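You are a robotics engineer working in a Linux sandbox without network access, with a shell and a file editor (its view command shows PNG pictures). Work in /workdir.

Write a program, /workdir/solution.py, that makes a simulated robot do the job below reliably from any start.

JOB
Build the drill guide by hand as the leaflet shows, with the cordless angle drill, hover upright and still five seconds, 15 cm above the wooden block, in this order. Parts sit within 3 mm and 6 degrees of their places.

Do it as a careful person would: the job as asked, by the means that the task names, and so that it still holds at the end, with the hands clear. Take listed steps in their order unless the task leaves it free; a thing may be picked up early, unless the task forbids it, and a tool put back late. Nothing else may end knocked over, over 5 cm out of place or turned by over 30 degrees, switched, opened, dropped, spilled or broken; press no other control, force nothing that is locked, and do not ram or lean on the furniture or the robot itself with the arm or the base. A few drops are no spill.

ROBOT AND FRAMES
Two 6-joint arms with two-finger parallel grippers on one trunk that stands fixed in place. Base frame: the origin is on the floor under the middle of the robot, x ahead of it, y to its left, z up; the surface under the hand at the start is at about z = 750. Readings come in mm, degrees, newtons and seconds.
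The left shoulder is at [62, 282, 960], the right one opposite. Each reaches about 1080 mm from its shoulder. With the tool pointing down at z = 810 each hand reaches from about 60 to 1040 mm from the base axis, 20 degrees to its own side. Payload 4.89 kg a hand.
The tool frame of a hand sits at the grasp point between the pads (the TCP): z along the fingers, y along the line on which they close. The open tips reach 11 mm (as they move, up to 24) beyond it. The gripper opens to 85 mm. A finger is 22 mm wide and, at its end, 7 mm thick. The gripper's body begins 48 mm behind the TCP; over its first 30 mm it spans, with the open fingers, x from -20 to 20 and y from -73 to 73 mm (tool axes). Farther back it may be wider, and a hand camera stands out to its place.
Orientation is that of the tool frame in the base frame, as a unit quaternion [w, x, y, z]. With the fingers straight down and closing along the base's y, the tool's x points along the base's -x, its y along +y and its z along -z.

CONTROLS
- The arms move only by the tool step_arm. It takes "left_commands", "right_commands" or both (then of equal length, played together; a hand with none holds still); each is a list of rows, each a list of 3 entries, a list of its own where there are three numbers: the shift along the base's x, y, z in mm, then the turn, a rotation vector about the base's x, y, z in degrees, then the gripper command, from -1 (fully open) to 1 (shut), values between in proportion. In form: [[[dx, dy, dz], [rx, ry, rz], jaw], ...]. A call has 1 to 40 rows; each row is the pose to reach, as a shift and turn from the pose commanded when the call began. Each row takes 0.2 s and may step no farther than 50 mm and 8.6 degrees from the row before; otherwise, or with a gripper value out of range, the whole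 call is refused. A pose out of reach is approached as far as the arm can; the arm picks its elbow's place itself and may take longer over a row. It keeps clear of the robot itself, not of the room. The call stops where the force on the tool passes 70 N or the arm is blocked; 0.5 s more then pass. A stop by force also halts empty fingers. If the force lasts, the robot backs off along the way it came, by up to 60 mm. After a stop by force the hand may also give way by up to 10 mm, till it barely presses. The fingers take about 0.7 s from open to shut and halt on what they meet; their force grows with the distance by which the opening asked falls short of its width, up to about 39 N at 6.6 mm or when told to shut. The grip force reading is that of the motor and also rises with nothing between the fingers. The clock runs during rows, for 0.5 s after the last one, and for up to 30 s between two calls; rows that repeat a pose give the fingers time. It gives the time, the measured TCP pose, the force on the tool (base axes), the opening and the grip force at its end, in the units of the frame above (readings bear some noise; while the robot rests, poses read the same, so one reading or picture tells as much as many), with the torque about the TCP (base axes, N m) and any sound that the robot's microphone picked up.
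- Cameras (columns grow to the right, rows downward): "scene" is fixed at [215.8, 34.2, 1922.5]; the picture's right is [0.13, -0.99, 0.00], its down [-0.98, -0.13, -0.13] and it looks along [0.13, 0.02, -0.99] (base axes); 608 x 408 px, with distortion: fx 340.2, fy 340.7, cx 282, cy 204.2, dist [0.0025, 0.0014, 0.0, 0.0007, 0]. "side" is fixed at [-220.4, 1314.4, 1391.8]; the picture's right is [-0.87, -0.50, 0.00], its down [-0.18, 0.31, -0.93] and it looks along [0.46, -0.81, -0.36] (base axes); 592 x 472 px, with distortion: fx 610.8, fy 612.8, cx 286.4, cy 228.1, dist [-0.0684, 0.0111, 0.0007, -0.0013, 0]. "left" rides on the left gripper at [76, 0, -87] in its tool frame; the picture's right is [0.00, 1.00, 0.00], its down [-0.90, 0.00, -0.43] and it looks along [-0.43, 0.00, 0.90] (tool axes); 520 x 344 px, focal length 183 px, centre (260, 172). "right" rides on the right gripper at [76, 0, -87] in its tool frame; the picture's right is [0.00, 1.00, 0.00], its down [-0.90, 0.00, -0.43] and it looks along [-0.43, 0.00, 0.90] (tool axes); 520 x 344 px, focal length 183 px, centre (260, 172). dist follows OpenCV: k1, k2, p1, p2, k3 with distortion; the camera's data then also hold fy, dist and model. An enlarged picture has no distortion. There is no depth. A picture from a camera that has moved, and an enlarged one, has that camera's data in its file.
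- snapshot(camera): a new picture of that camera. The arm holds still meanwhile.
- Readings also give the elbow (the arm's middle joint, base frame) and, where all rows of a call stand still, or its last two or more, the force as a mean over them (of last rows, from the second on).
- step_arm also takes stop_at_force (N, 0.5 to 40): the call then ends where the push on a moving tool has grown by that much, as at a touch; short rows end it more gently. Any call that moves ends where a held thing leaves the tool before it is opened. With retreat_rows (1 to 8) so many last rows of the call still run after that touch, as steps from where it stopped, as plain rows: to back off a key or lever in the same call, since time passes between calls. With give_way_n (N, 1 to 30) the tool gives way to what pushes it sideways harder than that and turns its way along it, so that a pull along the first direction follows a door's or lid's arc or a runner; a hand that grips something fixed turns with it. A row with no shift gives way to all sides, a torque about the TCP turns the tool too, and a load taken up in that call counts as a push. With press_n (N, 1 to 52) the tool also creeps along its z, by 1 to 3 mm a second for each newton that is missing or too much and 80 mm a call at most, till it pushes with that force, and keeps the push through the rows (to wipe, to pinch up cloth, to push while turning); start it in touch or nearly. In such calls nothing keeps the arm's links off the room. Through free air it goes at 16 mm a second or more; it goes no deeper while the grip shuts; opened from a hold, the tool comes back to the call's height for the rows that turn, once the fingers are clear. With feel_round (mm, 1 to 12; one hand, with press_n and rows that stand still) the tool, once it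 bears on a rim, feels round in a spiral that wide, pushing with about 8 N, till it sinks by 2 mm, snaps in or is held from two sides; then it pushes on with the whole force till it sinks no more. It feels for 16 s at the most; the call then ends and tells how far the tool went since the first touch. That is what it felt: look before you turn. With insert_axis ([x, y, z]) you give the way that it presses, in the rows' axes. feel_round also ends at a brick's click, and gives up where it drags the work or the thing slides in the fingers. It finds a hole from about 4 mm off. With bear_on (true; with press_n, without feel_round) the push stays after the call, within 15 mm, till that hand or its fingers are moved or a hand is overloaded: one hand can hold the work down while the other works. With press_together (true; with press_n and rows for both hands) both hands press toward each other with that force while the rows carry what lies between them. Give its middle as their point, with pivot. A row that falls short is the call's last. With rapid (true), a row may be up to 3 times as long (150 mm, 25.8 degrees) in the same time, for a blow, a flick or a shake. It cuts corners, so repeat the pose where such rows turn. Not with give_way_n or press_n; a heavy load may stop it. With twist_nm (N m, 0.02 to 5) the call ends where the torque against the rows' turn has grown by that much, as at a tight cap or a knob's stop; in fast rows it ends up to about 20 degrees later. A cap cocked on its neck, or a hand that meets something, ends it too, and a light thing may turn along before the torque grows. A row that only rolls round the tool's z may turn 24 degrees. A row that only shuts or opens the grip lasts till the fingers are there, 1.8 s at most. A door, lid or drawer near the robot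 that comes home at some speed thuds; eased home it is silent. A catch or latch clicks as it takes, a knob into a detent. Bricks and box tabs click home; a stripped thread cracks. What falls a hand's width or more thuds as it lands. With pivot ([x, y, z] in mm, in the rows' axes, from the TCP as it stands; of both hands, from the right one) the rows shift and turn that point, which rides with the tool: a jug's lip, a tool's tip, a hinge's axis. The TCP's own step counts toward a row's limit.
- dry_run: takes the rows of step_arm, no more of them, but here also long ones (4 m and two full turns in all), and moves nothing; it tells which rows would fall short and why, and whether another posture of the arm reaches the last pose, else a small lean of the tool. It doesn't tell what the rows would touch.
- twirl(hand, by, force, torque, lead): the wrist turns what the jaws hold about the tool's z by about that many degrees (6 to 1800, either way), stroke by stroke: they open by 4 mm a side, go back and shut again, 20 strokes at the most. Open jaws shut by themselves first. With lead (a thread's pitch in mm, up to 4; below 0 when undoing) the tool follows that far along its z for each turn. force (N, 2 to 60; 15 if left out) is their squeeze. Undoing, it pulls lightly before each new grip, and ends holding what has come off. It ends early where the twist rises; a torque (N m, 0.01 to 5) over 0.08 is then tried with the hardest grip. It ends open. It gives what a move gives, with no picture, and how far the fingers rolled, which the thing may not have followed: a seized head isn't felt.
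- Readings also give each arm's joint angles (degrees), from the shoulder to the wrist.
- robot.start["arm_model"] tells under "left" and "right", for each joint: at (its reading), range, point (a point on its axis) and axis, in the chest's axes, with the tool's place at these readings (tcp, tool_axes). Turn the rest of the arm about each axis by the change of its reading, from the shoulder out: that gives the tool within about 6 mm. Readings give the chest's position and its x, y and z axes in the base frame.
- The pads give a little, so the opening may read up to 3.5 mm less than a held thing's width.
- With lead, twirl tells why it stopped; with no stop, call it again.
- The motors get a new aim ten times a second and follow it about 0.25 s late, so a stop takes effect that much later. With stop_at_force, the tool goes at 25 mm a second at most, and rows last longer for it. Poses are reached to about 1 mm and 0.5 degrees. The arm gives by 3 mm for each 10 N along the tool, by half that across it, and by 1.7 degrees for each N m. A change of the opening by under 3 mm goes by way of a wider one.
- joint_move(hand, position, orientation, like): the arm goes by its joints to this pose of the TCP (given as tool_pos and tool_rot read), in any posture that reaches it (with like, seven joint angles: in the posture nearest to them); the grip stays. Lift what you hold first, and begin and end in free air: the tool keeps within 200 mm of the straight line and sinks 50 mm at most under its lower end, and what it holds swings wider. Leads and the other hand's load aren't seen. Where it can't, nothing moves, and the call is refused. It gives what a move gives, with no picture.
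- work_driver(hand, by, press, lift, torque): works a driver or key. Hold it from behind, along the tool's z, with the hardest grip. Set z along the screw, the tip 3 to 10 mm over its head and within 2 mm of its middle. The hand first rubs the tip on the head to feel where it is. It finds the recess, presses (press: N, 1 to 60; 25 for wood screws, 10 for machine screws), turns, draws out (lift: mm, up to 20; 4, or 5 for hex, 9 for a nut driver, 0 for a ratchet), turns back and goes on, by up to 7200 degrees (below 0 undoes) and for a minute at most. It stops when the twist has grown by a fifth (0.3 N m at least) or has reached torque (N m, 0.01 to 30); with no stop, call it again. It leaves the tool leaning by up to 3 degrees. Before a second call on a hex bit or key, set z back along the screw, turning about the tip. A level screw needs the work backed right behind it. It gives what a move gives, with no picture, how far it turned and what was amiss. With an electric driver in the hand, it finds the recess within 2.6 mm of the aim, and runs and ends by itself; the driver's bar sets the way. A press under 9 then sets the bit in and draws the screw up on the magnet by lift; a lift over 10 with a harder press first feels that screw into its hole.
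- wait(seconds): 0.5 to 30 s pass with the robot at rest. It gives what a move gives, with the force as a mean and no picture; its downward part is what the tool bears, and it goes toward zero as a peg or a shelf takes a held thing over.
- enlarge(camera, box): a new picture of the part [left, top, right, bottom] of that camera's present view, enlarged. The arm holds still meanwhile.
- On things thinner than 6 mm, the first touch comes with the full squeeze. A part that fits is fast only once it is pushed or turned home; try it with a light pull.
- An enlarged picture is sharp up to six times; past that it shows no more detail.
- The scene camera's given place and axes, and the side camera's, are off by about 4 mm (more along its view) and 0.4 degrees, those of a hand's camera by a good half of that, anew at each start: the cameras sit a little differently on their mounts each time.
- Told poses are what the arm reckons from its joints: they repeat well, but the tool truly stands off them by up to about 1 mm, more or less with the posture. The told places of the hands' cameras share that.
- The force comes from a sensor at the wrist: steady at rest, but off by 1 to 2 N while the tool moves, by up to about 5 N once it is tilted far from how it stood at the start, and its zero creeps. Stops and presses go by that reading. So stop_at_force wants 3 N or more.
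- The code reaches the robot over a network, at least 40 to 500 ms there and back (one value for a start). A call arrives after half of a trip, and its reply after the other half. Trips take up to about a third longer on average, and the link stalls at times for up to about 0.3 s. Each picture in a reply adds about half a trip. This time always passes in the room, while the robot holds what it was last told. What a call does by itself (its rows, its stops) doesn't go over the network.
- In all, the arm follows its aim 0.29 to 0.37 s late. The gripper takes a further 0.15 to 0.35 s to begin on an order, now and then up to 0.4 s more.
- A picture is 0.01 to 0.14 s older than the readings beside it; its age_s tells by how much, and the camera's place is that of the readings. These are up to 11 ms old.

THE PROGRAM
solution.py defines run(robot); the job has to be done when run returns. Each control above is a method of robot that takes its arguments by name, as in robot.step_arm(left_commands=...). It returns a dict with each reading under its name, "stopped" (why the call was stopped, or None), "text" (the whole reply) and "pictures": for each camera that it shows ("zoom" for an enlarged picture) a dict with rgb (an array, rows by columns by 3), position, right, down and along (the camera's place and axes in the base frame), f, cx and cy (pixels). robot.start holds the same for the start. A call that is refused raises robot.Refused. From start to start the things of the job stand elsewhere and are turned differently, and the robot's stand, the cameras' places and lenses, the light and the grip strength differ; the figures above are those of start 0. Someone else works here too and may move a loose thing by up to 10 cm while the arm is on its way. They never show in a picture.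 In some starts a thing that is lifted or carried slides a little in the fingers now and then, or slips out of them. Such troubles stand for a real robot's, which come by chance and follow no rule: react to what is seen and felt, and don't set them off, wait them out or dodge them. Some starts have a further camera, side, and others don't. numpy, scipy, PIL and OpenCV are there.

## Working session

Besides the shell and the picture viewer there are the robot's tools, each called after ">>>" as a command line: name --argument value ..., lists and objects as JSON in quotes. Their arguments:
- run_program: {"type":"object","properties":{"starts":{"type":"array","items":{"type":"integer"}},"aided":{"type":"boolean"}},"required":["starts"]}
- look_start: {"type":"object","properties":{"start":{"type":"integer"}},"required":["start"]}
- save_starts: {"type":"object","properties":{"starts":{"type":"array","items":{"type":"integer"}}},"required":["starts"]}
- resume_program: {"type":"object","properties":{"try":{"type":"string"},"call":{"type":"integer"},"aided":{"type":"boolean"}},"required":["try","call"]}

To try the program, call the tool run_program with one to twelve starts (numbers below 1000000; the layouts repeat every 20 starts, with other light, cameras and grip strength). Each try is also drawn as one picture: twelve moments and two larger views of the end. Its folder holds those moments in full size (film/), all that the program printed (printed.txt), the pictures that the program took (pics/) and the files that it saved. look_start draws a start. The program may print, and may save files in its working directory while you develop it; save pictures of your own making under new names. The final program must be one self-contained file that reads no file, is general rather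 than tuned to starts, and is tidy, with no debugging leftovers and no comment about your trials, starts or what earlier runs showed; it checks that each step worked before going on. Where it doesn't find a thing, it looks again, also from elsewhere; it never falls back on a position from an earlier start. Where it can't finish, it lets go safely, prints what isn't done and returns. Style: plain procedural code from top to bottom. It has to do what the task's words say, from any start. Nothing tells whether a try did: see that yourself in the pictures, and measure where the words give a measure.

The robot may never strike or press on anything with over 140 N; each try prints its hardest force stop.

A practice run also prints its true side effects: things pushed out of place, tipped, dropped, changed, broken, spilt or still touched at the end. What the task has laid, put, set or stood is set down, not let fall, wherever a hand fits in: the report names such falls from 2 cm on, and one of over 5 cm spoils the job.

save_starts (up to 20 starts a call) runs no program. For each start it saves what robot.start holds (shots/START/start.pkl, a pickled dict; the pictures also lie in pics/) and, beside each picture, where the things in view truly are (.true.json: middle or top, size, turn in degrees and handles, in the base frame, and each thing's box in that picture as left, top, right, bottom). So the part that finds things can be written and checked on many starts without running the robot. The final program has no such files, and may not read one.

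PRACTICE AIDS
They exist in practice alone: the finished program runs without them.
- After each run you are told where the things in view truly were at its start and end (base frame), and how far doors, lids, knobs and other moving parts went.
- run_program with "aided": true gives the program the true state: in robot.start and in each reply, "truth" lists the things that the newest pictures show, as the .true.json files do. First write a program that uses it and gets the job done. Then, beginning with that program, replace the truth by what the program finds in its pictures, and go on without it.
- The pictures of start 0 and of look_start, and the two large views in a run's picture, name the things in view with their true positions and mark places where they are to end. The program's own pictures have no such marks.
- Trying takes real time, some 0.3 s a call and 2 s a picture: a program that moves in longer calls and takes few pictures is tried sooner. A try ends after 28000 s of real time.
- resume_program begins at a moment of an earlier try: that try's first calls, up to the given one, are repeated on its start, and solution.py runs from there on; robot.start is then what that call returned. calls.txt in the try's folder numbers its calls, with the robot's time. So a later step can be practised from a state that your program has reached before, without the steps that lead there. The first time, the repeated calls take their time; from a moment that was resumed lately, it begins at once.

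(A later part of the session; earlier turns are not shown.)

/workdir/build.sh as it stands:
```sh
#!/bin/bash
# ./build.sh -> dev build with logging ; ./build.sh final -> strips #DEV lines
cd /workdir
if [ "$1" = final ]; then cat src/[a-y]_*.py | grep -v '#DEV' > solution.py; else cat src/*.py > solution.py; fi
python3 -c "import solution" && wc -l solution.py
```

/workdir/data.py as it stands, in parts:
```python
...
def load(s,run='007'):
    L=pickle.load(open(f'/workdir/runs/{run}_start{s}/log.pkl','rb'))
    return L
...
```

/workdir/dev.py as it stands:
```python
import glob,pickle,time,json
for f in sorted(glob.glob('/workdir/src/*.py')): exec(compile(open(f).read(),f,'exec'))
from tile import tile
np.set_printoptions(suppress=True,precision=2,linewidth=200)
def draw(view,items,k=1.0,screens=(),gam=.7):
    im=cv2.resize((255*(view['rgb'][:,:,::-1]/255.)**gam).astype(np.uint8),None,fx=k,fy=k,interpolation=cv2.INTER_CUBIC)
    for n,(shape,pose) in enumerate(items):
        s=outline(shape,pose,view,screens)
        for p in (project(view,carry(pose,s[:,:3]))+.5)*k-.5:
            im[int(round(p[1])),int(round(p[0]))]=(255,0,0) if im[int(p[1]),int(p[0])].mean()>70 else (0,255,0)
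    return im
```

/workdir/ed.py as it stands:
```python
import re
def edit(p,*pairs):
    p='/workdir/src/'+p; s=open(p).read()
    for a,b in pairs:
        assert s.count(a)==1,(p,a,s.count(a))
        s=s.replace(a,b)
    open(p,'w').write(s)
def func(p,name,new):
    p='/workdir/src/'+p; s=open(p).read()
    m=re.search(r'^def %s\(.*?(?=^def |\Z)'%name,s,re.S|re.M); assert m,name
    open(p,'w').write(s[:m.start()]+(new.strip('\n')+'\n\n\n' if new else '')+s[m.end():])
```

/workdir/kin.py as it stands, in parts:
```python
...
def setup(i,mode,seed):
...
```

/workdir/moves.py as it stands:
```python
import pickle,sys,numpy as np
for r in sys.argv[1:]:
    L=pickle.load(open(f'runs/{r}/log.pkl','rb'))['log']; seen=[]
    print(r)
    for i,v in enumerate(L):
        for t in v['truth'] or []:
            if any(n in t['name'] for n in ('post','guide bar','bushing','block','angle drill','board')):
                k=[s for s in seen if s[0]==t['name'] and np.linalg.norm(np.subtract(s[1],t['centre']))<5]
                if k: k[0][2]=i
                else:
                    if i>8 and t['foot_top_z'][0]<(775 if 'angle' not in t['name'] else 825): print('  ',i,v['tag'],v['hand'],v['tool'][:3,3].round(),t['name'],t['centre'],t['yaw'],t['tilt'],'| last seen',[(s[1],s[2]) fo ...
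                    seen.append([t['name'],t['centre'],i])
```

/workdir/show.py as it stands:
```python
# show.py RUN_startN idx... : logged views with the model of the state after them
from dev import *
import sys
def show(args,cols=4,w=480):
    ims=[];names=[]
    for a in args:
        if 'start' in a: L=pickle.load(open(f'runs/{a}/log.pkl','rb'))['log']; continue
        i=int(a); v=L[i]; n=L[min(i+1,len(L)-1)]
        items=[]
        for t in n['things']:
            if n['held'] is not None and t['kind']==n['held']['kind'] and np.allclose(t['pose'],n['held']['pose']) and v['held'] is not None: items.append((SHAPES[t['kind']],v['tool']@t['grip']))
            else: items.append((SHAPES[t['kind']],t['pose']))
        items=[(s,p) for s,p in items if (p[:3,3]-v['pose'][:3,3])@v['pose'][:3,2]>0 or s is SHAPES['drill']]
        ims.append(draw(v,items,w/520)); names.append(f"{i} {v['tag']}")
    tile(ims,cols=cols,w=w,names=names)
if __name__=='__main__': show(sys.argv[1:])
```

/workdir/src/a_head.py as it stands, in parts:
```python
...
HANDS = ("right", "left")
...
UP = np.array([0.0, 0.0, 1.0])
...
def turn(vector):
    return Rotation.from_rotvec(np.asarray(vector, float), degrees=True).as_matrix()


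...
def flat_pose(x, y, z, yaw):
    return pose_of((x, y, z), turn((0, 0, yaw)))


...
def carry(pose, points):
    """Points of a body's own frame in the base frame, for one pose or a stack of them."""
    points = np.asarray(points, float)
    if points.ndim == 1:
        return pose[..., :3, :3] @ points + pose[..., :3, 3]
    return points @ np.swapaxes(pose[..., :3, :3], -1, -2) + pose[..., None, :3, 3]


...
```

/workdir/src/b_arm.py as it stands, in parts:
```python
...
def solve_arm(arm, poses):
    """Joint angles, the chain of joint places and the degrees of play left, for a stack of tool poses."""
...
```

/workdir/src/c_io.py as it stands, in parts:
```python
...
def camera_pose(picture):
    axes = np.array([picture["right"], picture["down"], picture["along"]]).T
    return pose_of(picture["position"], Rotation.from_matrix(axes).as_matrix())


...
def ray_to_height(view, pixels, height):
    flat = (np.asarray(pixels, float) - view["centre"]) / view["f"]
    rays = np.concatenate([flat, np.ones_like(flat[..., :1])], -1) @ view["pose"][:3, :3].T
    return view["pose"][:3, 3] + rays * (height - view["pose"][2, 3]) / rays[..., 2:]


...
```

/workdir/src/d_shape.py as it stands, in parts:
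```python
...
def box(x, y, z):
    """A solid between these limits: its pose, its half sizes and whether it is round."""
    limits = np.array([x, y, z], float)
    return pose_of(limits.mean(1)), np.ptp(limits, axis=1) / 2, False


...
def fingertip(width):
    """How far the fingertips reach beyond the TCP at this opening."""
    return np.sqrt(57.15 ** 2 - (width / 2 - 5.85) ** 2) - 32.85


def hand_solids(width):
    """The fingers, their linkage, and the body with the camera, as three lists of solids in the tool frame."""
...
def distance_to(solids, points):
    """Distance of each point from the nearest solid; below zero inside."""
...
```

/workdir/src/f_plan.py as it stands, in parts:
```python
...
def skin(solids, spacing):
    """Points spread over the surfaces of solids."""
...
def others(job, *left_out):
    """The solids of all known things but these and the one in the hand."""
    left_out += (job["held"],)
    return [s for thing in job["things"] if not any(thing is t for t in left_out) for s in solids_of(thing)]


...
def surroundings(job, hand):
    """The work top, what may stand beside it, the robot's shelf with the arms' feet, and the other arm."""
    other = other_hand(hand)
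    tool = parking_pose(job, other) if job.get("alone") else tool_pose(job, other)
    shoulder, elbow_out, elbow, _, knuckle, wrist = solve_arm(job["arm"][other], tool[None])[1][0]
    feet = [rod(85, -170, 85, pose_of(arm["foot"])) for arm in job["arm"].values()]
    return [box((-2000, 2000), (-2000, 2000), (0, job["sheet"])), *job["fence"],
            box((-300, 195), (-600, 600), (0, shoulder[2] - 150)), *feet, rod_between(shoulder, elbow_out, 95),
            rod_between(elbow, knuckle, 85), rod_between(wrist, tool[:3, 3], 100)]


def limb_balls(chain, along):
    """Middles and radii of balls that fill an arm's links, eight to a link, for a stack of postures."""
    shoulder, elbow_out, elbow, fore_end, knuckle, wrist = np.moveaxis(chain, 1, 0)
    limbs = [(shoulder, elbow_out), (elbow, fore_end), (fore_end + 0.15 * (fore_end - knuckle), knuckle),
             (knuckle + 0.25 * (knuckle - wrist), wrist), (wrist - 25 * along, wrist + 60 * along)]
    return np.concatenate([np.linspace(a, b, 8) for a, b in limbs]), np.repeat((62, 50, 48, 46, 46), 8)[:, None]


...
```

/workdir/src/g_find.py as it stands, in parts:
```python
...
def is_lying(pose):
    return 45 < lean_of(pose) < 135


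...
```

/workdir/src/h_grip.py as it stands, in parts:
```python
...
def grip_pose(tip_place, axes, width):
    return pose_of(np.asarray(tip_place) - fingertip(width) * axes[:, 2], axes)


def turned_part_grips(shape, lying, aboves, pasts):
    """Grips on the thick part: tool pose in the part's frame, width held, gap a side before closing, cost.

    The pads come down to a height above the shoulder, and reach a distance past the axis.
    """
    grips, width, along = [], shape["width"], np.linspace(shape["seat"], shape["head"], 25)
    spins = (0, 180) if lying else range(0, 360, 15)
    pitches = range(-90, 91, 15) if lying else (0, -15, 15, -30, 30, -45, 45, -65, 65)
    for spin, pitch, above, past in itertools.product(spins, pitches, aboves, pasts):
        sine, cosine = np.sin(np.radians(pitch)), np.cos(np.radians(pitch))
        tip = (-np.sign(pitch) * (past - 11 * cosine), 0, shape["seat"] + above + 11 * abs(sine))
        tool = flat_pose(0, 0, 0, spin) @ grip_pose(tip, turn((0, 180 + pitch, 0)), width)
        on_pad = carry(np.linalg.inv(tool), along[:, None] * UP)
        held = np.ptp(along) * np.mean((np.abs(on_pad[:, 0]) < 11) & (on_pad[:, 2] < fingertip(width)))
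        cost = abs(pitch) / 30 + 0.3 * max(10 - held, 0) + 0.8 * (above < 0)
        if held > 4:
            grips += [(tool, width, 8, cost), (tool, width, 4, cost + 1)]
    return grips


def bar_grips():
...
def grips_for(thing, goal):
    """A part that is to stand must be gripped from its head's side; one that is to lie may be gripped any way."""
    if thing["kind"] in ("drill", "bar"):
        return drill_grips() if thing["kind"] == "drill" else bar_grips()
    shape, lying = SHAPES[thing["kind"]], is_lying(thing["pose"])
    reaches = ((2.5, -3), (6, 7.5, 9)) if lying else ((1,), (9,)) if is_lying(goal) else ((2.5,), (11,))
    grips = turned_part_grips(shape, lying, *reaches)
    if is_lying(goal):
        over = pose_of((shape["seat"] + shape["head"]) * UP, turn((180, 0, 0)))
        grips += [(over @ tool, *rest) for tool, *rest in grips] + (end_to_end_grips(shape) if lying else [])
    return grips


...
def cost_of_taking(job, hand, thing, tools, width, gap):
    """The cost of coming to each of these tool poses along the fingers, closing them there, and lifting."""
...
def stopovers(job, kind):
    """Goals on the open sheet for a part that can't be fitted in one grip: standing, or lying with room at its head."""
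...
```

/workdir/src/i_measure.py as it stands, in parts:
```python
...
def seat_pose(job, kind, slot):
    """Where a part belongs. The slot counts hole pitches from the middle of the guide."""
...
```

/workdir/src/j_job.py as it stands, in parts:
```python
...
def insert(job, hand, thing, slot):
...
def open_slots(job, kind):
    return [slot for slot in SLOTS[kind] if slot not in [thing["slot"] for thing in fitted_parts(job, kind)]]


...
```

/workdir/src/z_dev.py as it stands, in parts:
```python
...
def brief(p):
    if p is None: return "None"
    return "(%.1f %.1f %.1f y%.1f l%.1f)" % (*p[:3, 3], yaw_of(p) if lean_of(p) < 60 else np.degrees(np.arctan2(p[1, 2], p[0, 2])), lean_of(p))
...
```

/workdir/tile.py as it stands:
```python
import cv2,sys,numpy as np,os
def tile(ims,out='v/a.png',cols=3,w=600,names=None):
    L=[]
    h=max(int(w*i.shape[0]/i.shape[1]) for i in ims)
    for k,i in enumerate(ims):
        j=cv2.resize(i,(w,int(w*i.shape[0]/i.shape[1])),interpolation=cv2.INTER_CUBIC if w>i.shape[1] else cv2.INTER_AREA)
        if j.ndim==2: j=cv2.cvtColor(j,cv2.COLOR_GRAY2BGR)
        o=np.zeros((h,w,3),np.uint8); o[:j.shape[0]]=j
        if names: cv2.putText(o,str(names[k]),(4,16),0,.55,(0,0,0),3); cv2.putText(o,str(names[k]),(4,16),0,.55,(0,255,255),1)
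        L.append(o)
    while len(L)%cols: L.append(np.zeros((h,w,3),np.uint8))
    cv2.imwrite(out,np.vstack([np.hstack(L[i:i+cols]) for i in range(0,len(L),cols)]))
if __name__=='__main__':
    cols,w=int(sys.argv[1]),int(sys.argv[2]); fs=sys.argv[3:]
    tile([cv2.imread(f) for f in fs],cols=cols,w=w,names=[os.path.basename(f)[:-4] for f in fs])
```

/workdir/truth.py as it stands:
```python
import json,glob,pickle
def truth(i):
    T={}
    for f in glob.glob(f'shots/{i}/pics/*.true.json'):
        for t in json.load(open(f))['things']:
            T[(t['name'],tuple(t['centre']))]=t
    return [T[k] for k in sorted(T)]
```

```bash
cd /workdir && python3 moves.py 010_start13 008_start13 010_start6 010_start42 008_start6 2>&1 | cut -c1-260; python3 show.py 010_start13 34 35 36 37 38 39 40 41; sed -n 1,3p runs/010_start13/calls.txt; ls runs/010_start13
```

```text
010_start13
   37 held post left [428.  11. 818.] gold drill bushing [532.0, 55.0, 771.0] 151.0 79 | last seen [([560.0, 116.0, 779.0], 37), ([467.0, -12.0, 779.0], 36)]
008_start13
   44 held post left [427.  11. 817.] gold drill bushing [457.0, -112.0, 771.0] 177.0 79 | last seen [([560.0, 116.0, 779.0], 44), ([467.0, -12.0, 779.0], 43)]
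   62 seat black bushing left [475. 238. 988.] black drill bushing [514.0, 126.0, 773.0] 108.0 79 | last seen [([494.0, 122.0, 779.0], 60)]
010_start6
   40 loose post right [386. 232. 863.] guide post [363.0, 222.0, 773.0] -70.0 90 | last seen [([484.0, -34.0, 799.0], 40), ([501.0, 114.0, 773.0], 37)]
   51 held post left [484. -34. 818.] black drill bushing [509.0, 101.0, 779.0] -80.0 0 | last seen [([500.0, 16.0, 779.0], 50)]
010_start42
   34 loose post left [ 552. -123.  837.] black drill bushing [589.0, -66.0, 779.0] 33.0 0 | last seen [([548.0, -85.0, 779.0], 33)]
008_start6
1 3.2 s step_arm
2 3.3 s enlarge
3 6.6 s step_arm
calls.txt
film
film.png
log.pkl
log.txt
pics
printed.txt
solution.py
```

View /workdir/v/a.png

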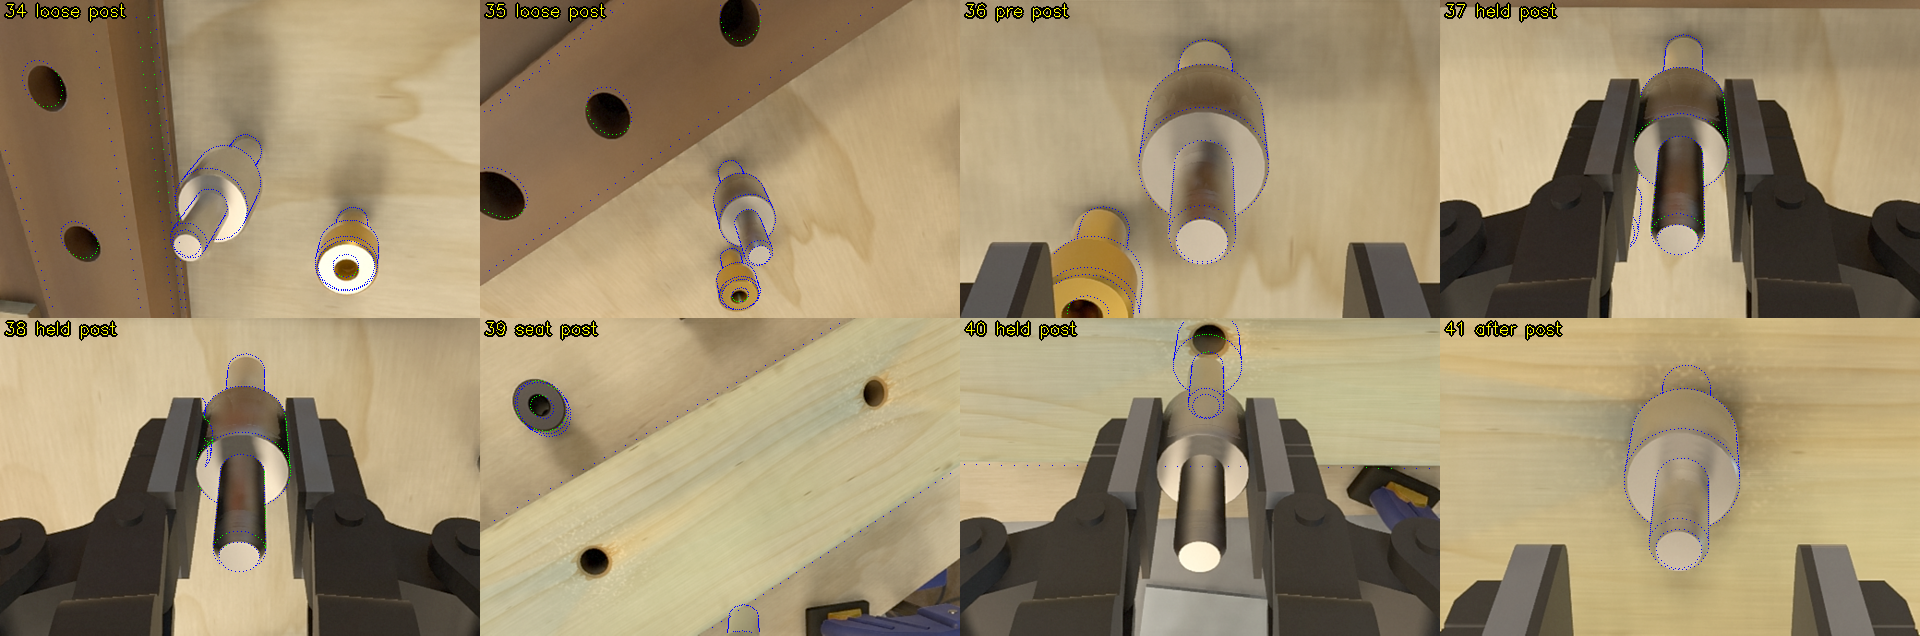

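```bash
cd /workdir && cat > t17.py <<'EOF'
# t17.py RUN idx kind : rebuild job from a logged view and explain why no grip exists
import kin
from kin import *
import collections
def job_from(run,idx):
    D=pickle.load(open(f'runs/{run}/log.pkl','rb')); v=D['log'][idx]
    job=setup(0,'plain',0)
    for k in ('arm','plywood','fence','fix','levels'): job[k]=D[k]
    job['things']=[dict(t) for t in v['things']]; job['sheet']=v['sheet']; job['hand']=v['hand']
    return job
def why(job,hand,poses,solids,width):
    ang,chain,play=solve_arm(job['arm'][hand],poses); balls,radii=limb_balls(chain,poses[:,:3,2]); S=solids+surroundings(job,hand)
    f,l,b=hand_solids(width)
    out={'play':play-4,'self':np.min([(np.linalg.norm(balls-carry(poses,p),axis=-1)-radii)[:16].min(0)-75 for p in ((85,0,-100),(0,0,-30))],0),'limb':(distance_to(S,balls[4:])-radii[4:]).min(0)-12}
    for n,p,m in [('body',skin(b,20),9),('link',skin(l,18),4),('fing',skin(f,7),.8)]: out[n]=distance_to(S,carry(poses,p)).min(1)-m
    return ang,out
if __name__=='__main__':
    job=job_from(sys.argv[1],int(sys.argv[2])); kind=sys.argv[3]; job['alone']=True
    for t in job['things']: print(t['kind'],brief(t['pose']),t.get('slot'))
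    print({h:a['foot'] for h,a in job['arm'].items()})
    thing=[t for t in job['things'] if t['kind']==kind and 'slot' not in t][0]
    seats=[{"pose": seat_pose(job, kind, slot), "cost": 0.0, "slot": slot} for slot in open_slots(job, kind)]
    for goals in [seats,*stopovers(job,kind)][:3]:
      G=grips_for(thing,goals[0]['pose'])
      for hand in HANDS:
        rows=[]
        for w,g in set((x[1],x[2]) for x in G):
            T=np.array([x[0] for x in G if x[1:3]==(w,g)]); P=thing['pose']@T
            ang,o=why(job,hand,P,others(job,thing),w+2*g)
            c=cost_of_taking(job,hand,thing,P,w,g)
            for i in range(len(T)): rows.append((min(v[i] for v in o.values()),g,P[i,:3,2].round(2),P[i,:3,0].round(2),T[i,:3,3].round(),{k:round(float(v[i]),1) for k,v in o.items() if v[i]<5},c[i]))
        rows.sort(key=lambda r:-r[0]); print(hand,'finite',sum(np.isfinite(r[-1]) for r in rows))
        for r in rows[:4]: print('   ',*r[1:])
EOF
python3 t17.py 010_start13 53 bar; python3 t17.py 010_start58 79 'gold bushing'; python3 show.py 010_start13 50 51 010_start58 77 78
```

```text
block (437.3 194.5 850.7 y178.0 l0.0) None
board (332.7 -10.4 761.7 y-89.4 l0.0) None
drill (679.0 61.9 761.7 y-65.3 l0.0) None
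bar (262.4 -34.6 779.5 y-84.7 l40.3) None
black bushing (494.3 122.1 761.9 y-0.0 l0.0) None
gold bushing (560.5 116.2 761.8 y-0.0 l0.0) None
gold bushing (467.5 -12.0 761.7 y0.0 l0.0) None
post (513.4 191.9 820.7 y178.0 l0.0) -2
post (361.1 197.2 820.7 y178.0 l0.0) 2
{'right': array([  60.1, -420. ,  960.1]), 'left': array([ 60.1, 420. , 960.1])}
right finite 0
    7 [ 0.53  0.05 -0.85] [-0.09  1.   -0.  ] [38.  3. 25.] {'link': -14.2, 'fing': 3.2} inf
    7 [ 0.53  0.05 -0.85] [ 0.09 -1.    0.  ] [38.  3. 25.] {'self': -11.2, 'link': -14.2, 'fing': 3.2} inf
    7 [ 0.53  0.05 -0.85] [-0.09  1.   -0.  ] [19.  3. 25.] {'link': -14.2, 'fing': 3.2} inf
    7 [ 0.53  0.05 -0.85] [ 0.09 -1.    0.  ] [19.  3. 25.] {'self': -12.3, 'link': -14.2, 'fing': 3.2} inf
left finite 0
    7 [ 0.53  0.05 -0.85] [-0.09  1.   -0.  ] [38.  3. 25.] {'self': -9.9, 'link': -14.2, 'fing': 3.2} inf
    7 [ 0.53  0.05 -0.85] [ 0.09 -1.    0.  ] [38.  3. 25.] {'link': -14.2, 'fing': 3.2} inf
    7 [ 0.53  0.05 -0.85] [-0.09  1.   -0.  ] [19.  3. 25.] {'self': -10.3, 'link': -14.2, 'fing': 3.2} inf
    7 [ 0.53  0.05 -0.85] [ 0.09 -1.    0.  ] [19.  3. 25.] {'link': -14.2, 'fing': 3.2} inf
block (585.6 162.5 850.7 y0.6 l0.0) None
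board (332.6 -61.2 761.6 y-90.4 l0.0) None
drill (679.2 8.7 761.6 y-60.4 l0.0) None
bar (585.6 162.0 877.7 y0.2 l0.0) 0
black bushing (585.6 162.0 862.7 y0.6 l0.0) 0
gold bushing (547.5 161.9 862.7 y0.6 l0.0) -1
gold bushing (376.9 -195.2 761.7 y0.0 l0.0) None
post (509.4 161.8 820.7 y0.6 l0.0) -2
post (661.7 162.2 820.7 y0.6 l0.0) 2
{'right': array([  60. , -419.9,  960.1]), 'left': array([ 60. , 420.1, 960.1])}
right finite 0
    8 [ 0.13 -0.48 -0.87] [-0.22  0.84 -0.5 ] [-3. 10. 51.] {'fing': -2.4} inf
    8 [ 0.07 -0.25 -0.97] [ 0.25 -0.93  0.26] [-2.  6. 51.] {'limb': 4.0, 'fing': -2.5} inf
    8 [ 0.07 -0.25 -0.97] [-0.25  0.93 -0.26] [-2.  6. 51.] {'limb': 4.0, 'fing': -2.5} inf
    4 [-0.   -0.5  -0.87] [-0.    0.87 -0.5 ] [ 0. 11. 51.] {'fing': -3.5} inf
left finite 0
    8 [-0.07  0.25 -0.97] [ 0.25 -0.93 -0.26] [ 2. -6. 51.] {'fing': -2.1} inf
    8 [-0.07  0.25 -0.97] [-0.25  0.93  0.26] [ 2. -6. 51.] {'fing': -2.1} inf
    8 [-0.  0. -1.] [ 0.26 -0.97 -0.  ] [ 0. -0. 49.] {'fing': -2.2} inf
    8 [-0.  0. -1.] [-0.26  0.97  0.  ] [-0.  0. 49.] {'fing': -2.2} inf
right finite 0
    8 [ 0.13 -0.48 -0.87] [-0.22  0.84 -0.5 ] [-3. 10. 51.] {'fing': -2.4} inf
    8 [ 0.07 -0.25 -0.97] [ 0.25 -0.93  0.26] [-2.  6. 51.] {'limb': 4.0, 'fing': -2.5} inf
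    8 [ 0.07 -0.25 -0.97] [-0.25  0.93 -0.26] [-2.  6. 51.] {'limb': 4.0, 'fing': -2.5} inf
    4 [-0.   -0.5  -0.87] [-0.    0.87 -0.5 ] [ 0. 11. 51.] {'fing': -3.5} inf
left finite 0
    8 [-0.07  0.25 -0.97] [ 0.25 -0.93 -0.26] [ 2. -6. 51.] {'fing': -2.1} inf
    8 [-0.07  0.25 -0.97] [-0.25  0.93  0.26] [ 2. -6. 51.] {'fing': -2.1} inf
    8 [-0.  0. -1.] [ 0.26 -0.97 -0.  ] [ 0. -0. 49.] {'fing': -2.2} inf
    8 [-0.  0. -1.] [-0.26  0.97  0.  ] [-0.  0. 49.] {'fing': -2.2} inf
right finite 0
    8 [ 0.07 -0.25 -0.97] [ 0.25 -0.93  0.26] [-2.  8. 49.] {'limb': 4.8, 'fing': -3.1} inf
    8 [ 0.07 -0.25 -0.97] [-0.25  0.93 -0.26] [-2.  8. 49.] {'limb': 4.8, 'fing': -3.1} inf
    8 [ 0.13 -0.48 -0.87] [-0.22  0.84 -0.5 ] [-3. 12. 49.] {'fing': -3.7} inf
    8 [-0.   -0.26 -0.97] [ 0.   -0.97  0.26] [ 0.  8. 49.] {'fing': -4.8} inf
left finite 0
    8 [-0.    0.26 -0.97] [-0.   -0.97 -0.26] [-0. -8. 49.] {'fing': -0.7} inf
    8 [-0.    0.26 -0.97] [0.   0.97 0.26] [-0. -8. 49.] {'fing': -0.7} inf
    4 [-0.    0.26 -0.97] [-0.   -0.97 -0.26] [-0. -8. 49.] {'fing': -1.1} inf
    4 [-0.    0.26 -0.97] [0.   0.97 0.26] [-0. -8. 49.] {'fing': -1.1} inf
```

View /workdir/v/a.png

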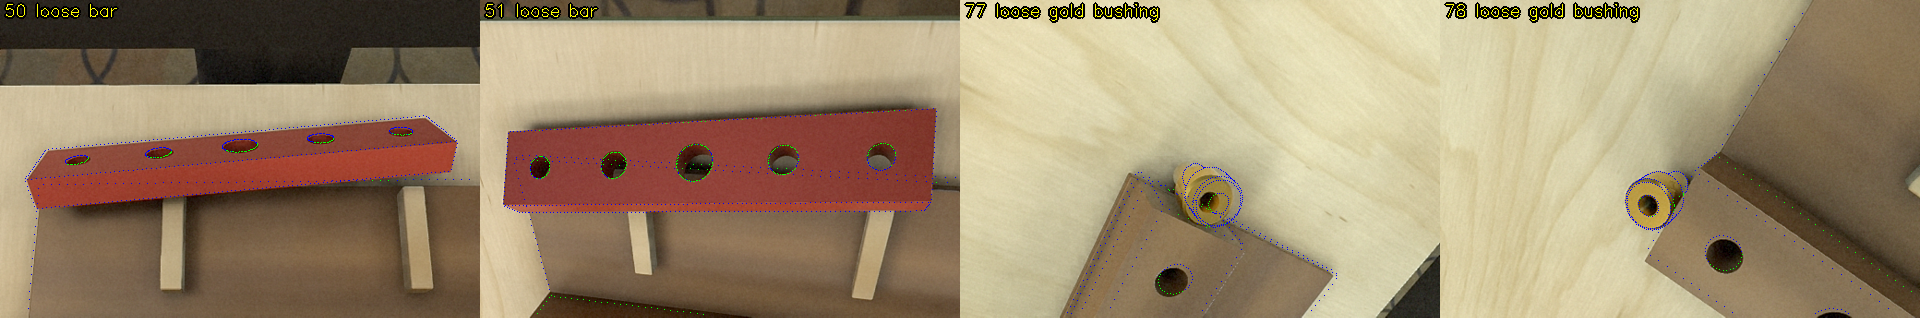

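```bash
cd /workdir && cat dev.py | head -60; ls shots/13/pics; cat > t18.py <<'EOF'
from dev import *
L=pickle.load(open('runs/010_start13/log.pkl','rb'))['log']
ims=[]
sh={"solids":[box((-300,195),(-600,600),(700,810))],"edged":[box((-300,195),(-600,600),(700,810))],"spacing":8.}
for i in (0,1,2,3):
    ims.append(draw(L[i],[(sh,np.eye(4))],1.8))
tile(ims,cols=2,w=940)
EOF
python3 t18.py
```

```text
import glob,pickle,time,json
for f in sorted(glob.glob('/workdir/src/*.py')): exec(compile(open(f).read(),f,'exec'))
from tile import tile
np.set_printoptions(suppress=True,precision=2,linewidth=200)
def draw(view,items,k=1.0,screens=(),gam=.7):
    im=cv2.resize((255*(view['rgb'][:,:,::-1]/255.)**gam).astype(np.uint8),None,fx=k,fy=k,interpolation=cv2.INTER_CUBIC)
    for n,(shape,pose) in enumerate(items):
        s=outline(shape,pose,view,screens)
        for p in (project(view,carry(pose,s[:,:3]))+.5)*k-.5:
            im[int(round(p[1])),int(round(p[0]))]=(255,0,0) if im[int(p[1]),int(p[0])].mean()>70 else (0,255,0)
    return im
000_left.json
000_left.png
000_left.true.json
000_right.json
000_right.png
000_right.true.json
000_scene.json
000_scene.png
000_scene.true.json
000_side.json
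000_side.png
000_side.true.json
```

View /workdir/v/a.png

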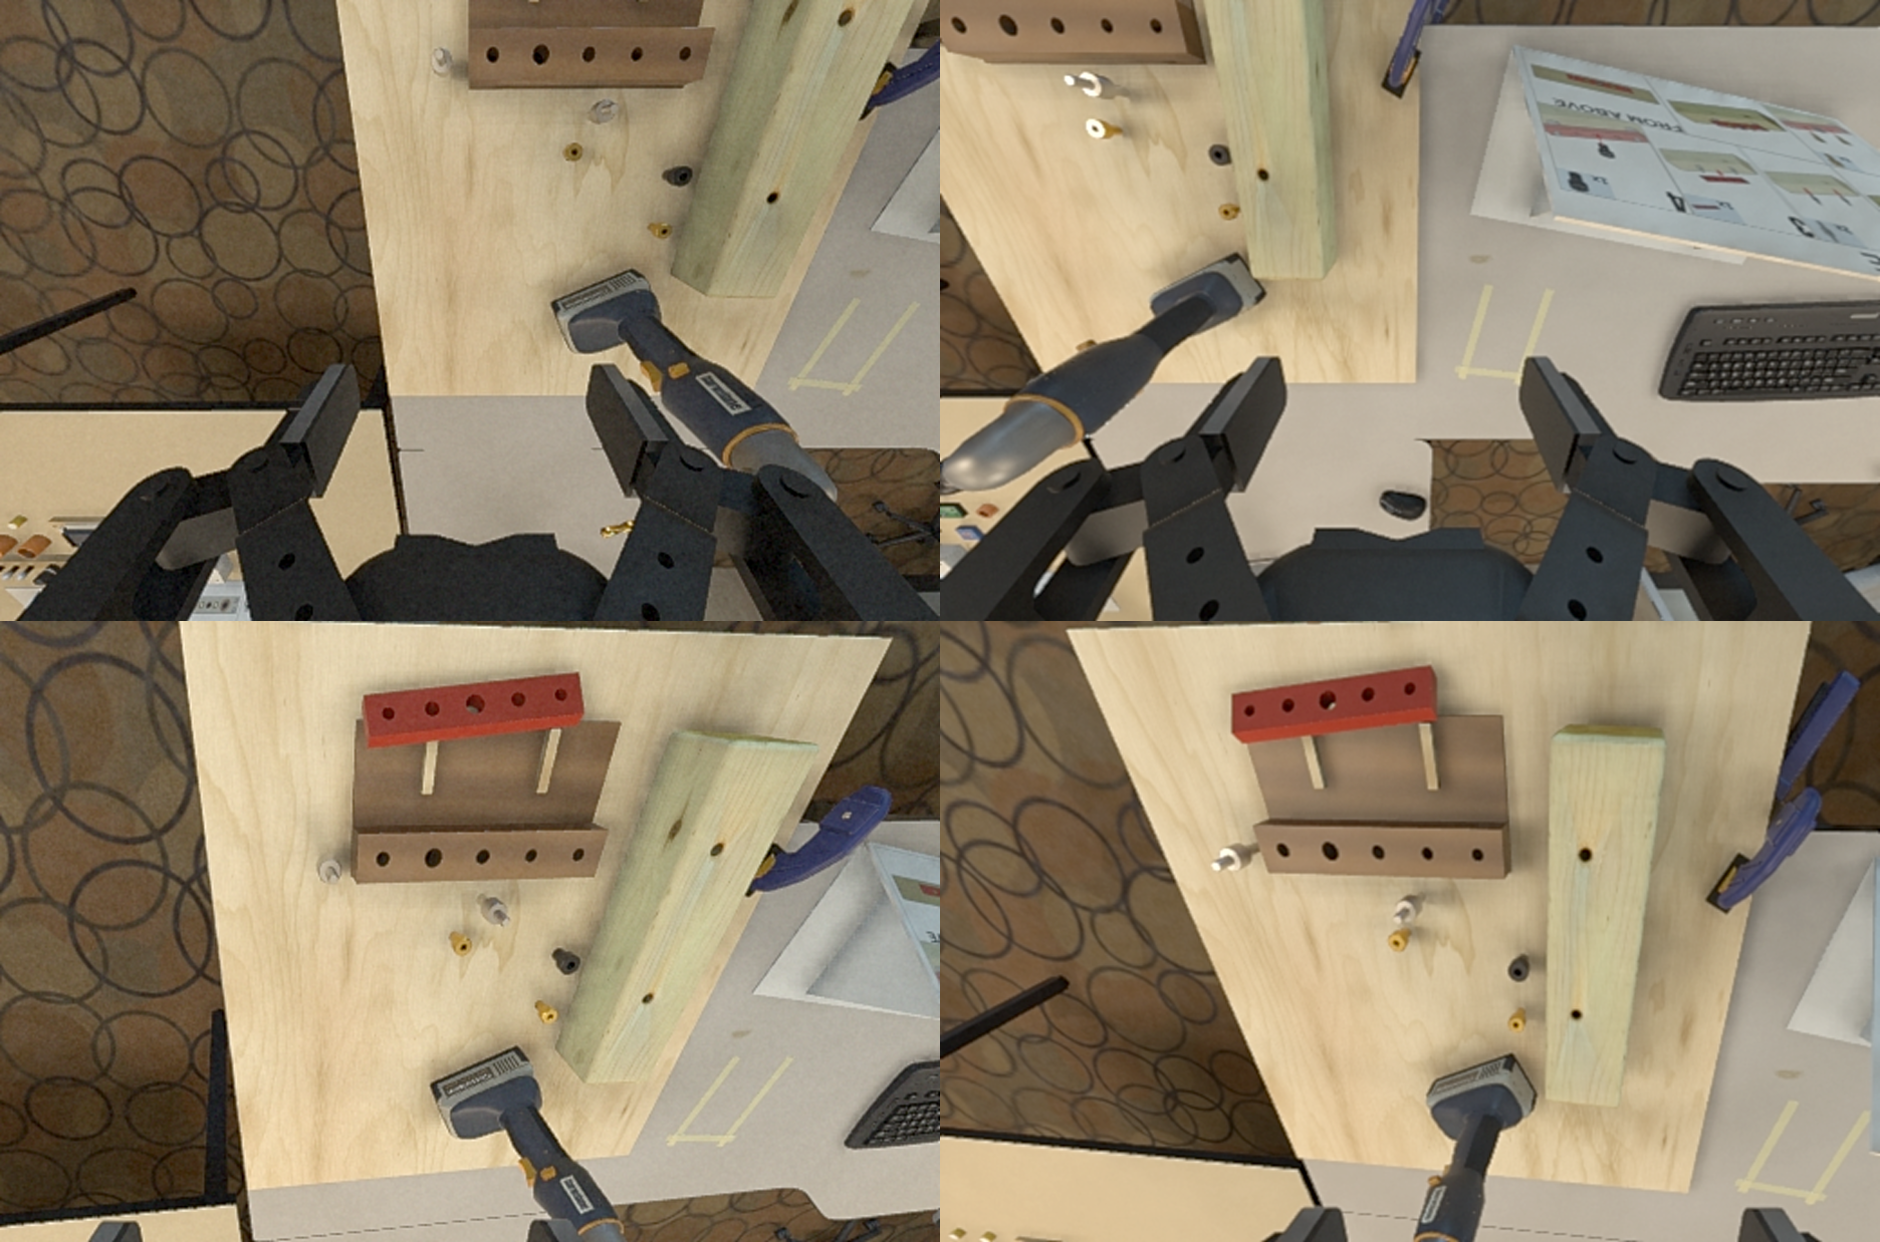

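View /workdir/start0/pics/000_side.png

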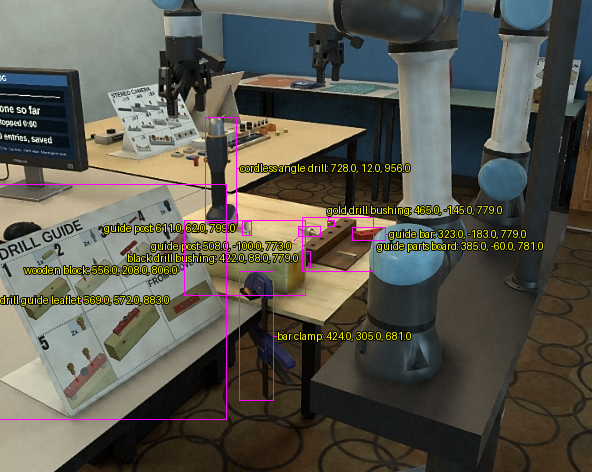

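```bash
cd /workdir && cat > t18.py <<'EOF'
from dev import *
S=pickle.load(open('shots/0/start.pkl','rb')); p=S['pictures']['side']; print({k:v for k,v in p.items() if k!='rgb'})
K=np.array([[p['f'],0,p['cx']],[0,p['fy'],p['cy']],[0,0,1]])
C=camera_pose(p)
for z in (790,797.5,810):
  for px in ((312,379),(503,424)):
    u=cv2.undistortPoints(np.array([[px]],float),K,np.array(p['dist']))[0,0]; r=C[:3,:3]@np.r_[u,1]
    print(z,px,C[:3,3]+r*(z-C[2,3])/r[2])
L=pickle.load(open('runs/010_start13/log.pkl','rb'))['log']
for z in (790,797.5,810):
  print(z, ray_to_height(L[50],np.array([(20,48),(460,54)])*520/480,z), L[50]['pose'][:3,3])
print(ray_to_height(L[50],np.array([(20,85),(460,87)])*520/480,762))
EOF
python3 t18.py; python3 - <<'EOF'
import sys; sys.path.insert(0,'/workdir')
import os; os.chdir('/workdir')
from truth import truth
for i in range(20):
    print(i,[(t['centre'],t['yaw'],t['tilt']) for t in truth(i) if t['name']=='guide bar'],[(t['centre'],t['yaw']) for t in truth(i) if 'board' in t['name'] and 'parts' in t['name']])
EOF
```

```text
{'position': array([-220.4, 1314.4, 1391.8]), 'right': array([-0.87, -0.5 ,  0.  ]), 'down': array([-0.18,  0.31, -0.93]), 'along': array([ 0.46, -0.81, -0.36]), 'f': 610.8, 'cx': 286.4, 'cy': 228.1, 'fy': 612.8, 'dist': array([-0.07,  0.01,  0.  , -0.  ,  0.  ]), 'model': 'radial', 'age_s': 0.045}
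790 (312, 379) [168.36 546.59 790.  ]
790 (503, 424) [-137.65  509.    790.  ]
797.5 (312, 379) [163.52 556.15 797.5 ]
797.5 (503, 424) [-138.68  519.04  797.5 ]
810 (312, 379) [155.44 572.1  810.  ]
810 (503, 424) [-140.4   535.77  810.  ]
790 [[ 208.56 -141.33  790.  ]
 [ 212.79   70.56  790.  ]] [370.46 -35.84 982.74]
797.5 [[ 214.86 -137.22  797.5 ]
 [ 218.93   66.42  797.5 ]] [370.46 -35.84 982.74]
810 [[ 225.36 -130.38  810.  ]
 [ 229.16   59.52  810.  ]] [370.46 -35.84 982.74]
[[ 208.32 -154.29  762.  ]
 [ 210.48   83.81  762.  ]]
0 [([323.0, -183.0, 779.0], 63.0, 6)] [([385.0, -60.0, 781.0], -90.0)]
1 [([319.0, 108.0, 777.0], -102.0, 28)] [([385.0, -10.0, 781.0], -90.0)]
2 [([313.0, -71.0, 785.0], 100.0, 0)] [([335.0, -60.0, 781.0], -90.0)]
3 [([302.0, -132.0, 773.0], -84.0, 7)] [([385.0, -210.0, 781.0], -90.0)]
4 [([337.0, -92.0, 784.0], -113.0, 9)] []
5 [([374.0, 22.0, 776.0], -142.0, 27)] [([513.0, 39.0, 781.0], -135.0)]
6 [([320.0, 44.0, 781.0], 118.0, 28)] [([385.0, -10.0, 781.0], -90.0)]
7 [([337.0, -13.0, 784.0], 119.0, 6)] [([385.0, -60.0, 781.0], -90.0)]
8 [([266.0, -275.0, 775.0], 104.0, 8)] [([335.0, -160.0, 781.0], -90.0)]
9 [([330.0, -102.0, 784.0], -74.0, 5)] [([385.0, -60.0, 781.0], -90.0)]
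10 [([350.0, -60.0, 785.0], -90.0, 0)] [([385.0, -60.0, 781.0], -90.0)]
11 [([289.0, -188.0, 785.0], 109.0, 0)] [([335.0, -210.0, 781.0], -90.0)]
12 [([335.0, -172.0, 779.0], 76.0, 6)] [([385.0, -60.0, 781.0], -90.0)]
13 [([262.0, -35.0, 779.0], 95.0, 41)] [([335.0, -10.0, 781.0], -90.0)]
14 [([314.0, -188.0, 783.0], -94.0, 8)] [([335.0, -110.0, 781.0], -90.0)]
15 [([298.0, -11.0, 772.0], 98.0, 7)] [([385.0, -110.0, 781.0], -90.0)]
16 [([300.0, -110.0, 785.0], -90.0, 0)] []
17 [([331.0, 42.0, 785.0], -77.0, 7)] [([385.0, -10.0, 781.0], -90.0)]
18 [([285.0, 54.0, 779.0], -92.0, 6)] []
19 [([349.0, -132.0, 785.0], 88.0, 0)] [([385.0, -160.0, 781.0], -90.0)]
```

```bash
cd /workdir && python3 - <<'EOF'
from ed import *
edit('f_plan.py',('box((-300, 195), (-600, 600), (0, shoulder[2] - 150))','box((-300, 165), (-600, 600), (0, shoulder[2] - 158))'))
func('h_grip.py','turned_part_grips','''
def turned_part_grips(shape, lying, aboves, pasts):
    """Grips on the thick part: tool pose in the part's frame, width held, gap a side before closing, cost.

    The pads come down to a height above the shoulder, and reach a distance past the axis.
    """
    grips, width, along = [], shape["width"], np.linspace(shape["seat"], shape["head"], 25)
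    spins = [flat_pose(0, 0, 0, spin) for spin in range(0, 360, 180 if lying else 15)]
    pitches = range(0, 91, 15) if lying else (0, 15, 30, 45, 65)
    for sense, pitch, above, past in itertools.product((-1, 1), pitches, aboves, pasts):
        sine, cosine = np.sin(np.radians(pitch)), np.cos(np.radians(pitch))
        tip = (sense * (11 * cosine - past), 0, shape["seat"] + above + 11 * sine)
        tool = grip_pose(tip, turn((0, 180 + sense * pitch, 0)), width)
        on_pad = carry(np.linalg.inv(tool), along[:, None] * UP)
        held = np.ptp(along) * np.mean((np.abs(on_pad[:, 0]) < 11) & (on_pad[:, 2] < fingertip(width)))
        cost = pitch / 30 + 0.3 * max(10 - held, 0) + 0.8 * (above < 0) + 0.15 * (max(pasts) - past)
        if held > 4:
            grips += [(spin @ tool, width, gap, cost + extra) for spin in spins for gap, extra in ((8, 0), (4, 1))]
    return grips
''')
edit('h_grip.py',('((1,), (9,)) if is_lying(goal) else ((2.5,), (11,))','((1,), (9, 5.5)) if is_lying(goal) else ((2.5,), (11, 8, 5.5))'))
EOF
python3 t17.py 010_start13 53 bar | grep finite; python3 t17.py 010_start58 79 'gold bushing' | grep -A2 finite | head -8; cat kk.sh; nproc; time ./kk.sh plain 0 19; python3 - <<'EOF'
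import pickle,numpy as np
for i in range(20):
    s=pickle.load(open(f'/workdir/shots/{i}/start.pkl','rb')); print(i,np.round(s['arm_model']['left']['point'][0]),s['chest position'],end=' | ')
EOF
```

```text
right finite 19
left finite 19
right finite 0
    8 [ 0.13 -0.48 -0.87] [-0.22  0.84 -0.5 ] [-3. 10. 51.] {'fing': -2.4} inf
    8 [ 0.07 -0.25 -0.97] [-0.25  0.93 -0.26] [-2.  6. 51.] {'limb': 4.0, 'fing': -2.5} inf
--
left finite 8
    8 [-0.    0.26 -0.97] [-0.   -0.97 -0.26] [ -0. -11.  51.] {'fing': 2.8} 2.200449359189186
    8 [-0.    0.26 -0.97] [0.   0.97 0.26] [ -0. -11.  51.] {'fing': 2.8} 1.1863740693014795
--
#!/bin/bash
# kk.sh MODE first last
export OMP_NUM_THREADS=1 OPENBLAS_NUM_THREADS=1; cd /workdir
(timeout 560 python3 kin.py $1 $(seq $2 2 $3) > /tmp/k1 2>&1 &  timeout 560 python3 kin.py $1 $(seq $(($2+1)) 2 $3) > /tmp/k2 2>&1; wait); cat /tmp/k1 /tmp/k2 | tail -45 | sort -n -s
2
0 cpu 22 sim 338 OK posR4.9 posR1.7 barL0.3 blaL1.8 golL1.1 golL1.1 driL3.3 [] 0
1 cpu 21 sim 316 OK posL0.8 posL5.1 barL0.9 blaL0.9 golL1.0 golL2.7 driL3.2 [] 0
2 cpu 25 sim 343 OK posL1.9 posL6.6 barL0.5 blaL1.1 golL1.1 golL2.3 driL3.5 [] 0
3 cpu 19 sim 332 OK posL0.9 posL1.4 barL1.1 blaL1.6 golL2.6 golL2.8 driR2.6 [] 0
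4 cpu 29 sim 384 OK posL0.9 posL1.3 barL0.9 blaR1.1 golR1.0 driR9.9 golL2.4 driL3.7 [] 0
5 cpu 28 sim 313 OK posL0.7 posL1.5 barL0.8 blaL1.8 golL1.1 golL2.4 driL2.6 [] 0
6 cpu 32 sim 405 OK posR15.6>lie posR5.1 posL0.8 barL1.1 blaL0.9 golL2.9 golL4.0 driL3.6 [] 0
7 cpu 28 sim 330 OK posL0.8 posL1.1 barL0.9 blaL2.2 golL1.0 golL2.5 driL3.3 [] 0
8 cpu 27 sim 330 OK posL0.9 posL1.2 barR7.1 blaR1.3 golR1.4 golR2.4 driR2.7 [] 0
9 cpu 27 sim 331 OK posL0.9 posL1.2 barL0.2 blaL1.0 golL1.6 golL2.9 driL3.3 [] 0
10 cpu 26 sim 322 OK posL0.8 posL2.0 barL0.3 blaL1.6 golL1.0 golL2.4 driL3.3 [] 0
11 cpu 25 sim 356 OK posL0.9 posL1.8 barL0.6 blaL2.2 golL7.5 golL1.1 driR2.7 [] 0
12 cpu 29 sim 350 OK posL1.0 posL1.3 barL0.3 blaL1.0 golL2.4 golL3.0 driL3.3 [] 0
13 cpu 24 sim 336 OK posL0.8 posL1.1 barL0.4 blaL2.5 golL1.0 golL3.3 driR2.7 [] 0
14 cpu 23 sim 329 OK posL0.8 posL0.9 barL1.2 blaL1.0 golL1.0 golL1.1 driL3.6 [] 0
15 cpu 26 sim 340 OK posL0.8 posL0.9 barL1.5 blaL4.6 golL1.1 golL2.3 driR2.6 [] 0
16 cpu 28 sim 326 OK posL0.9 posL1.3 barL0.3 blaL1.0 golL1.0 golL2.5 driL3.6 [] 0
17 cpu 28 sim 335 OK posL0.8 posL1.7 barL0.9 blaL0.9 golL1.1 golL1.2 driL3.2 [] 0
18 cpu 19 sim 356 OK posL0.8 posL1.6 barL0.6 blaL0.9 golL2.6 golL3.9 driR2.6 [] 0
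19 cpu 29 sim 340 OK posL0.8 posL0.9 barL0.3 blaR1.5 golR1.0 golR1.2 driR2.6 [] 0
0 [ 60. 420.   0.] [-0.0, -0.0, 960.0] | 1 [ 60. 420.   0.] [-0.0, 0.0, 959.9] | 2 [ 60. 420.   0.] [0.2, 0.1, 960.1] | 3 [ 60. 420.   0.] [-0.1, -0.0, 959.9] | 4 [ 60. 420.   0.] [0.1, -0.1, 960.0] | 5 [ 60. 420.   0.] [-0.1, 0.1, 959.9] | 6 [ 60. 420.   0.] [-0.0, -0.0, 959.9] | 7 [ 60. 420.   0.] [-0.1, 0.1, 960.2] | 8 [ 60. 420.   0.] [0.0, 0.2, 960.0] | 9 [ 60. 420.   0.] [-0.1, 0.1, 959.9] | 10 [ 60. 420.   0.] [-0.1, -0.0, 959.8] | 11 [ 60. 420.   0.] [-0.0, 0.0, 960.0] | 12 [ 60. 420.   0.] [-0.2, -0.1, 960.0] | 13 [ 60. 420.   0.] [0.1, -0.0, 960.1] | 14 [ 60. 420.   0.] [0.1, 0.1, 960.0] | 15 [ 60. 420.   0.] [-0.0, -0.2, 960.0] | 16 [ 60. 420.   0.] [-0.0, 0.1, 960.0] | 17 [ 60. 420.   0.] [-0.0, -0.1, 960.1] | 18 [ 60. 420.   0.] [-0.2, -0.1, 960.1] | 19 [ 60. 420.   0.] [-0.0, -0.1, 960.0] | 
real	4m20.394s
user	8m26.970s
sys	0m3.988s
```

```bash
cd /workdir && ./build.sh
```

```text
1735 solution.py
```

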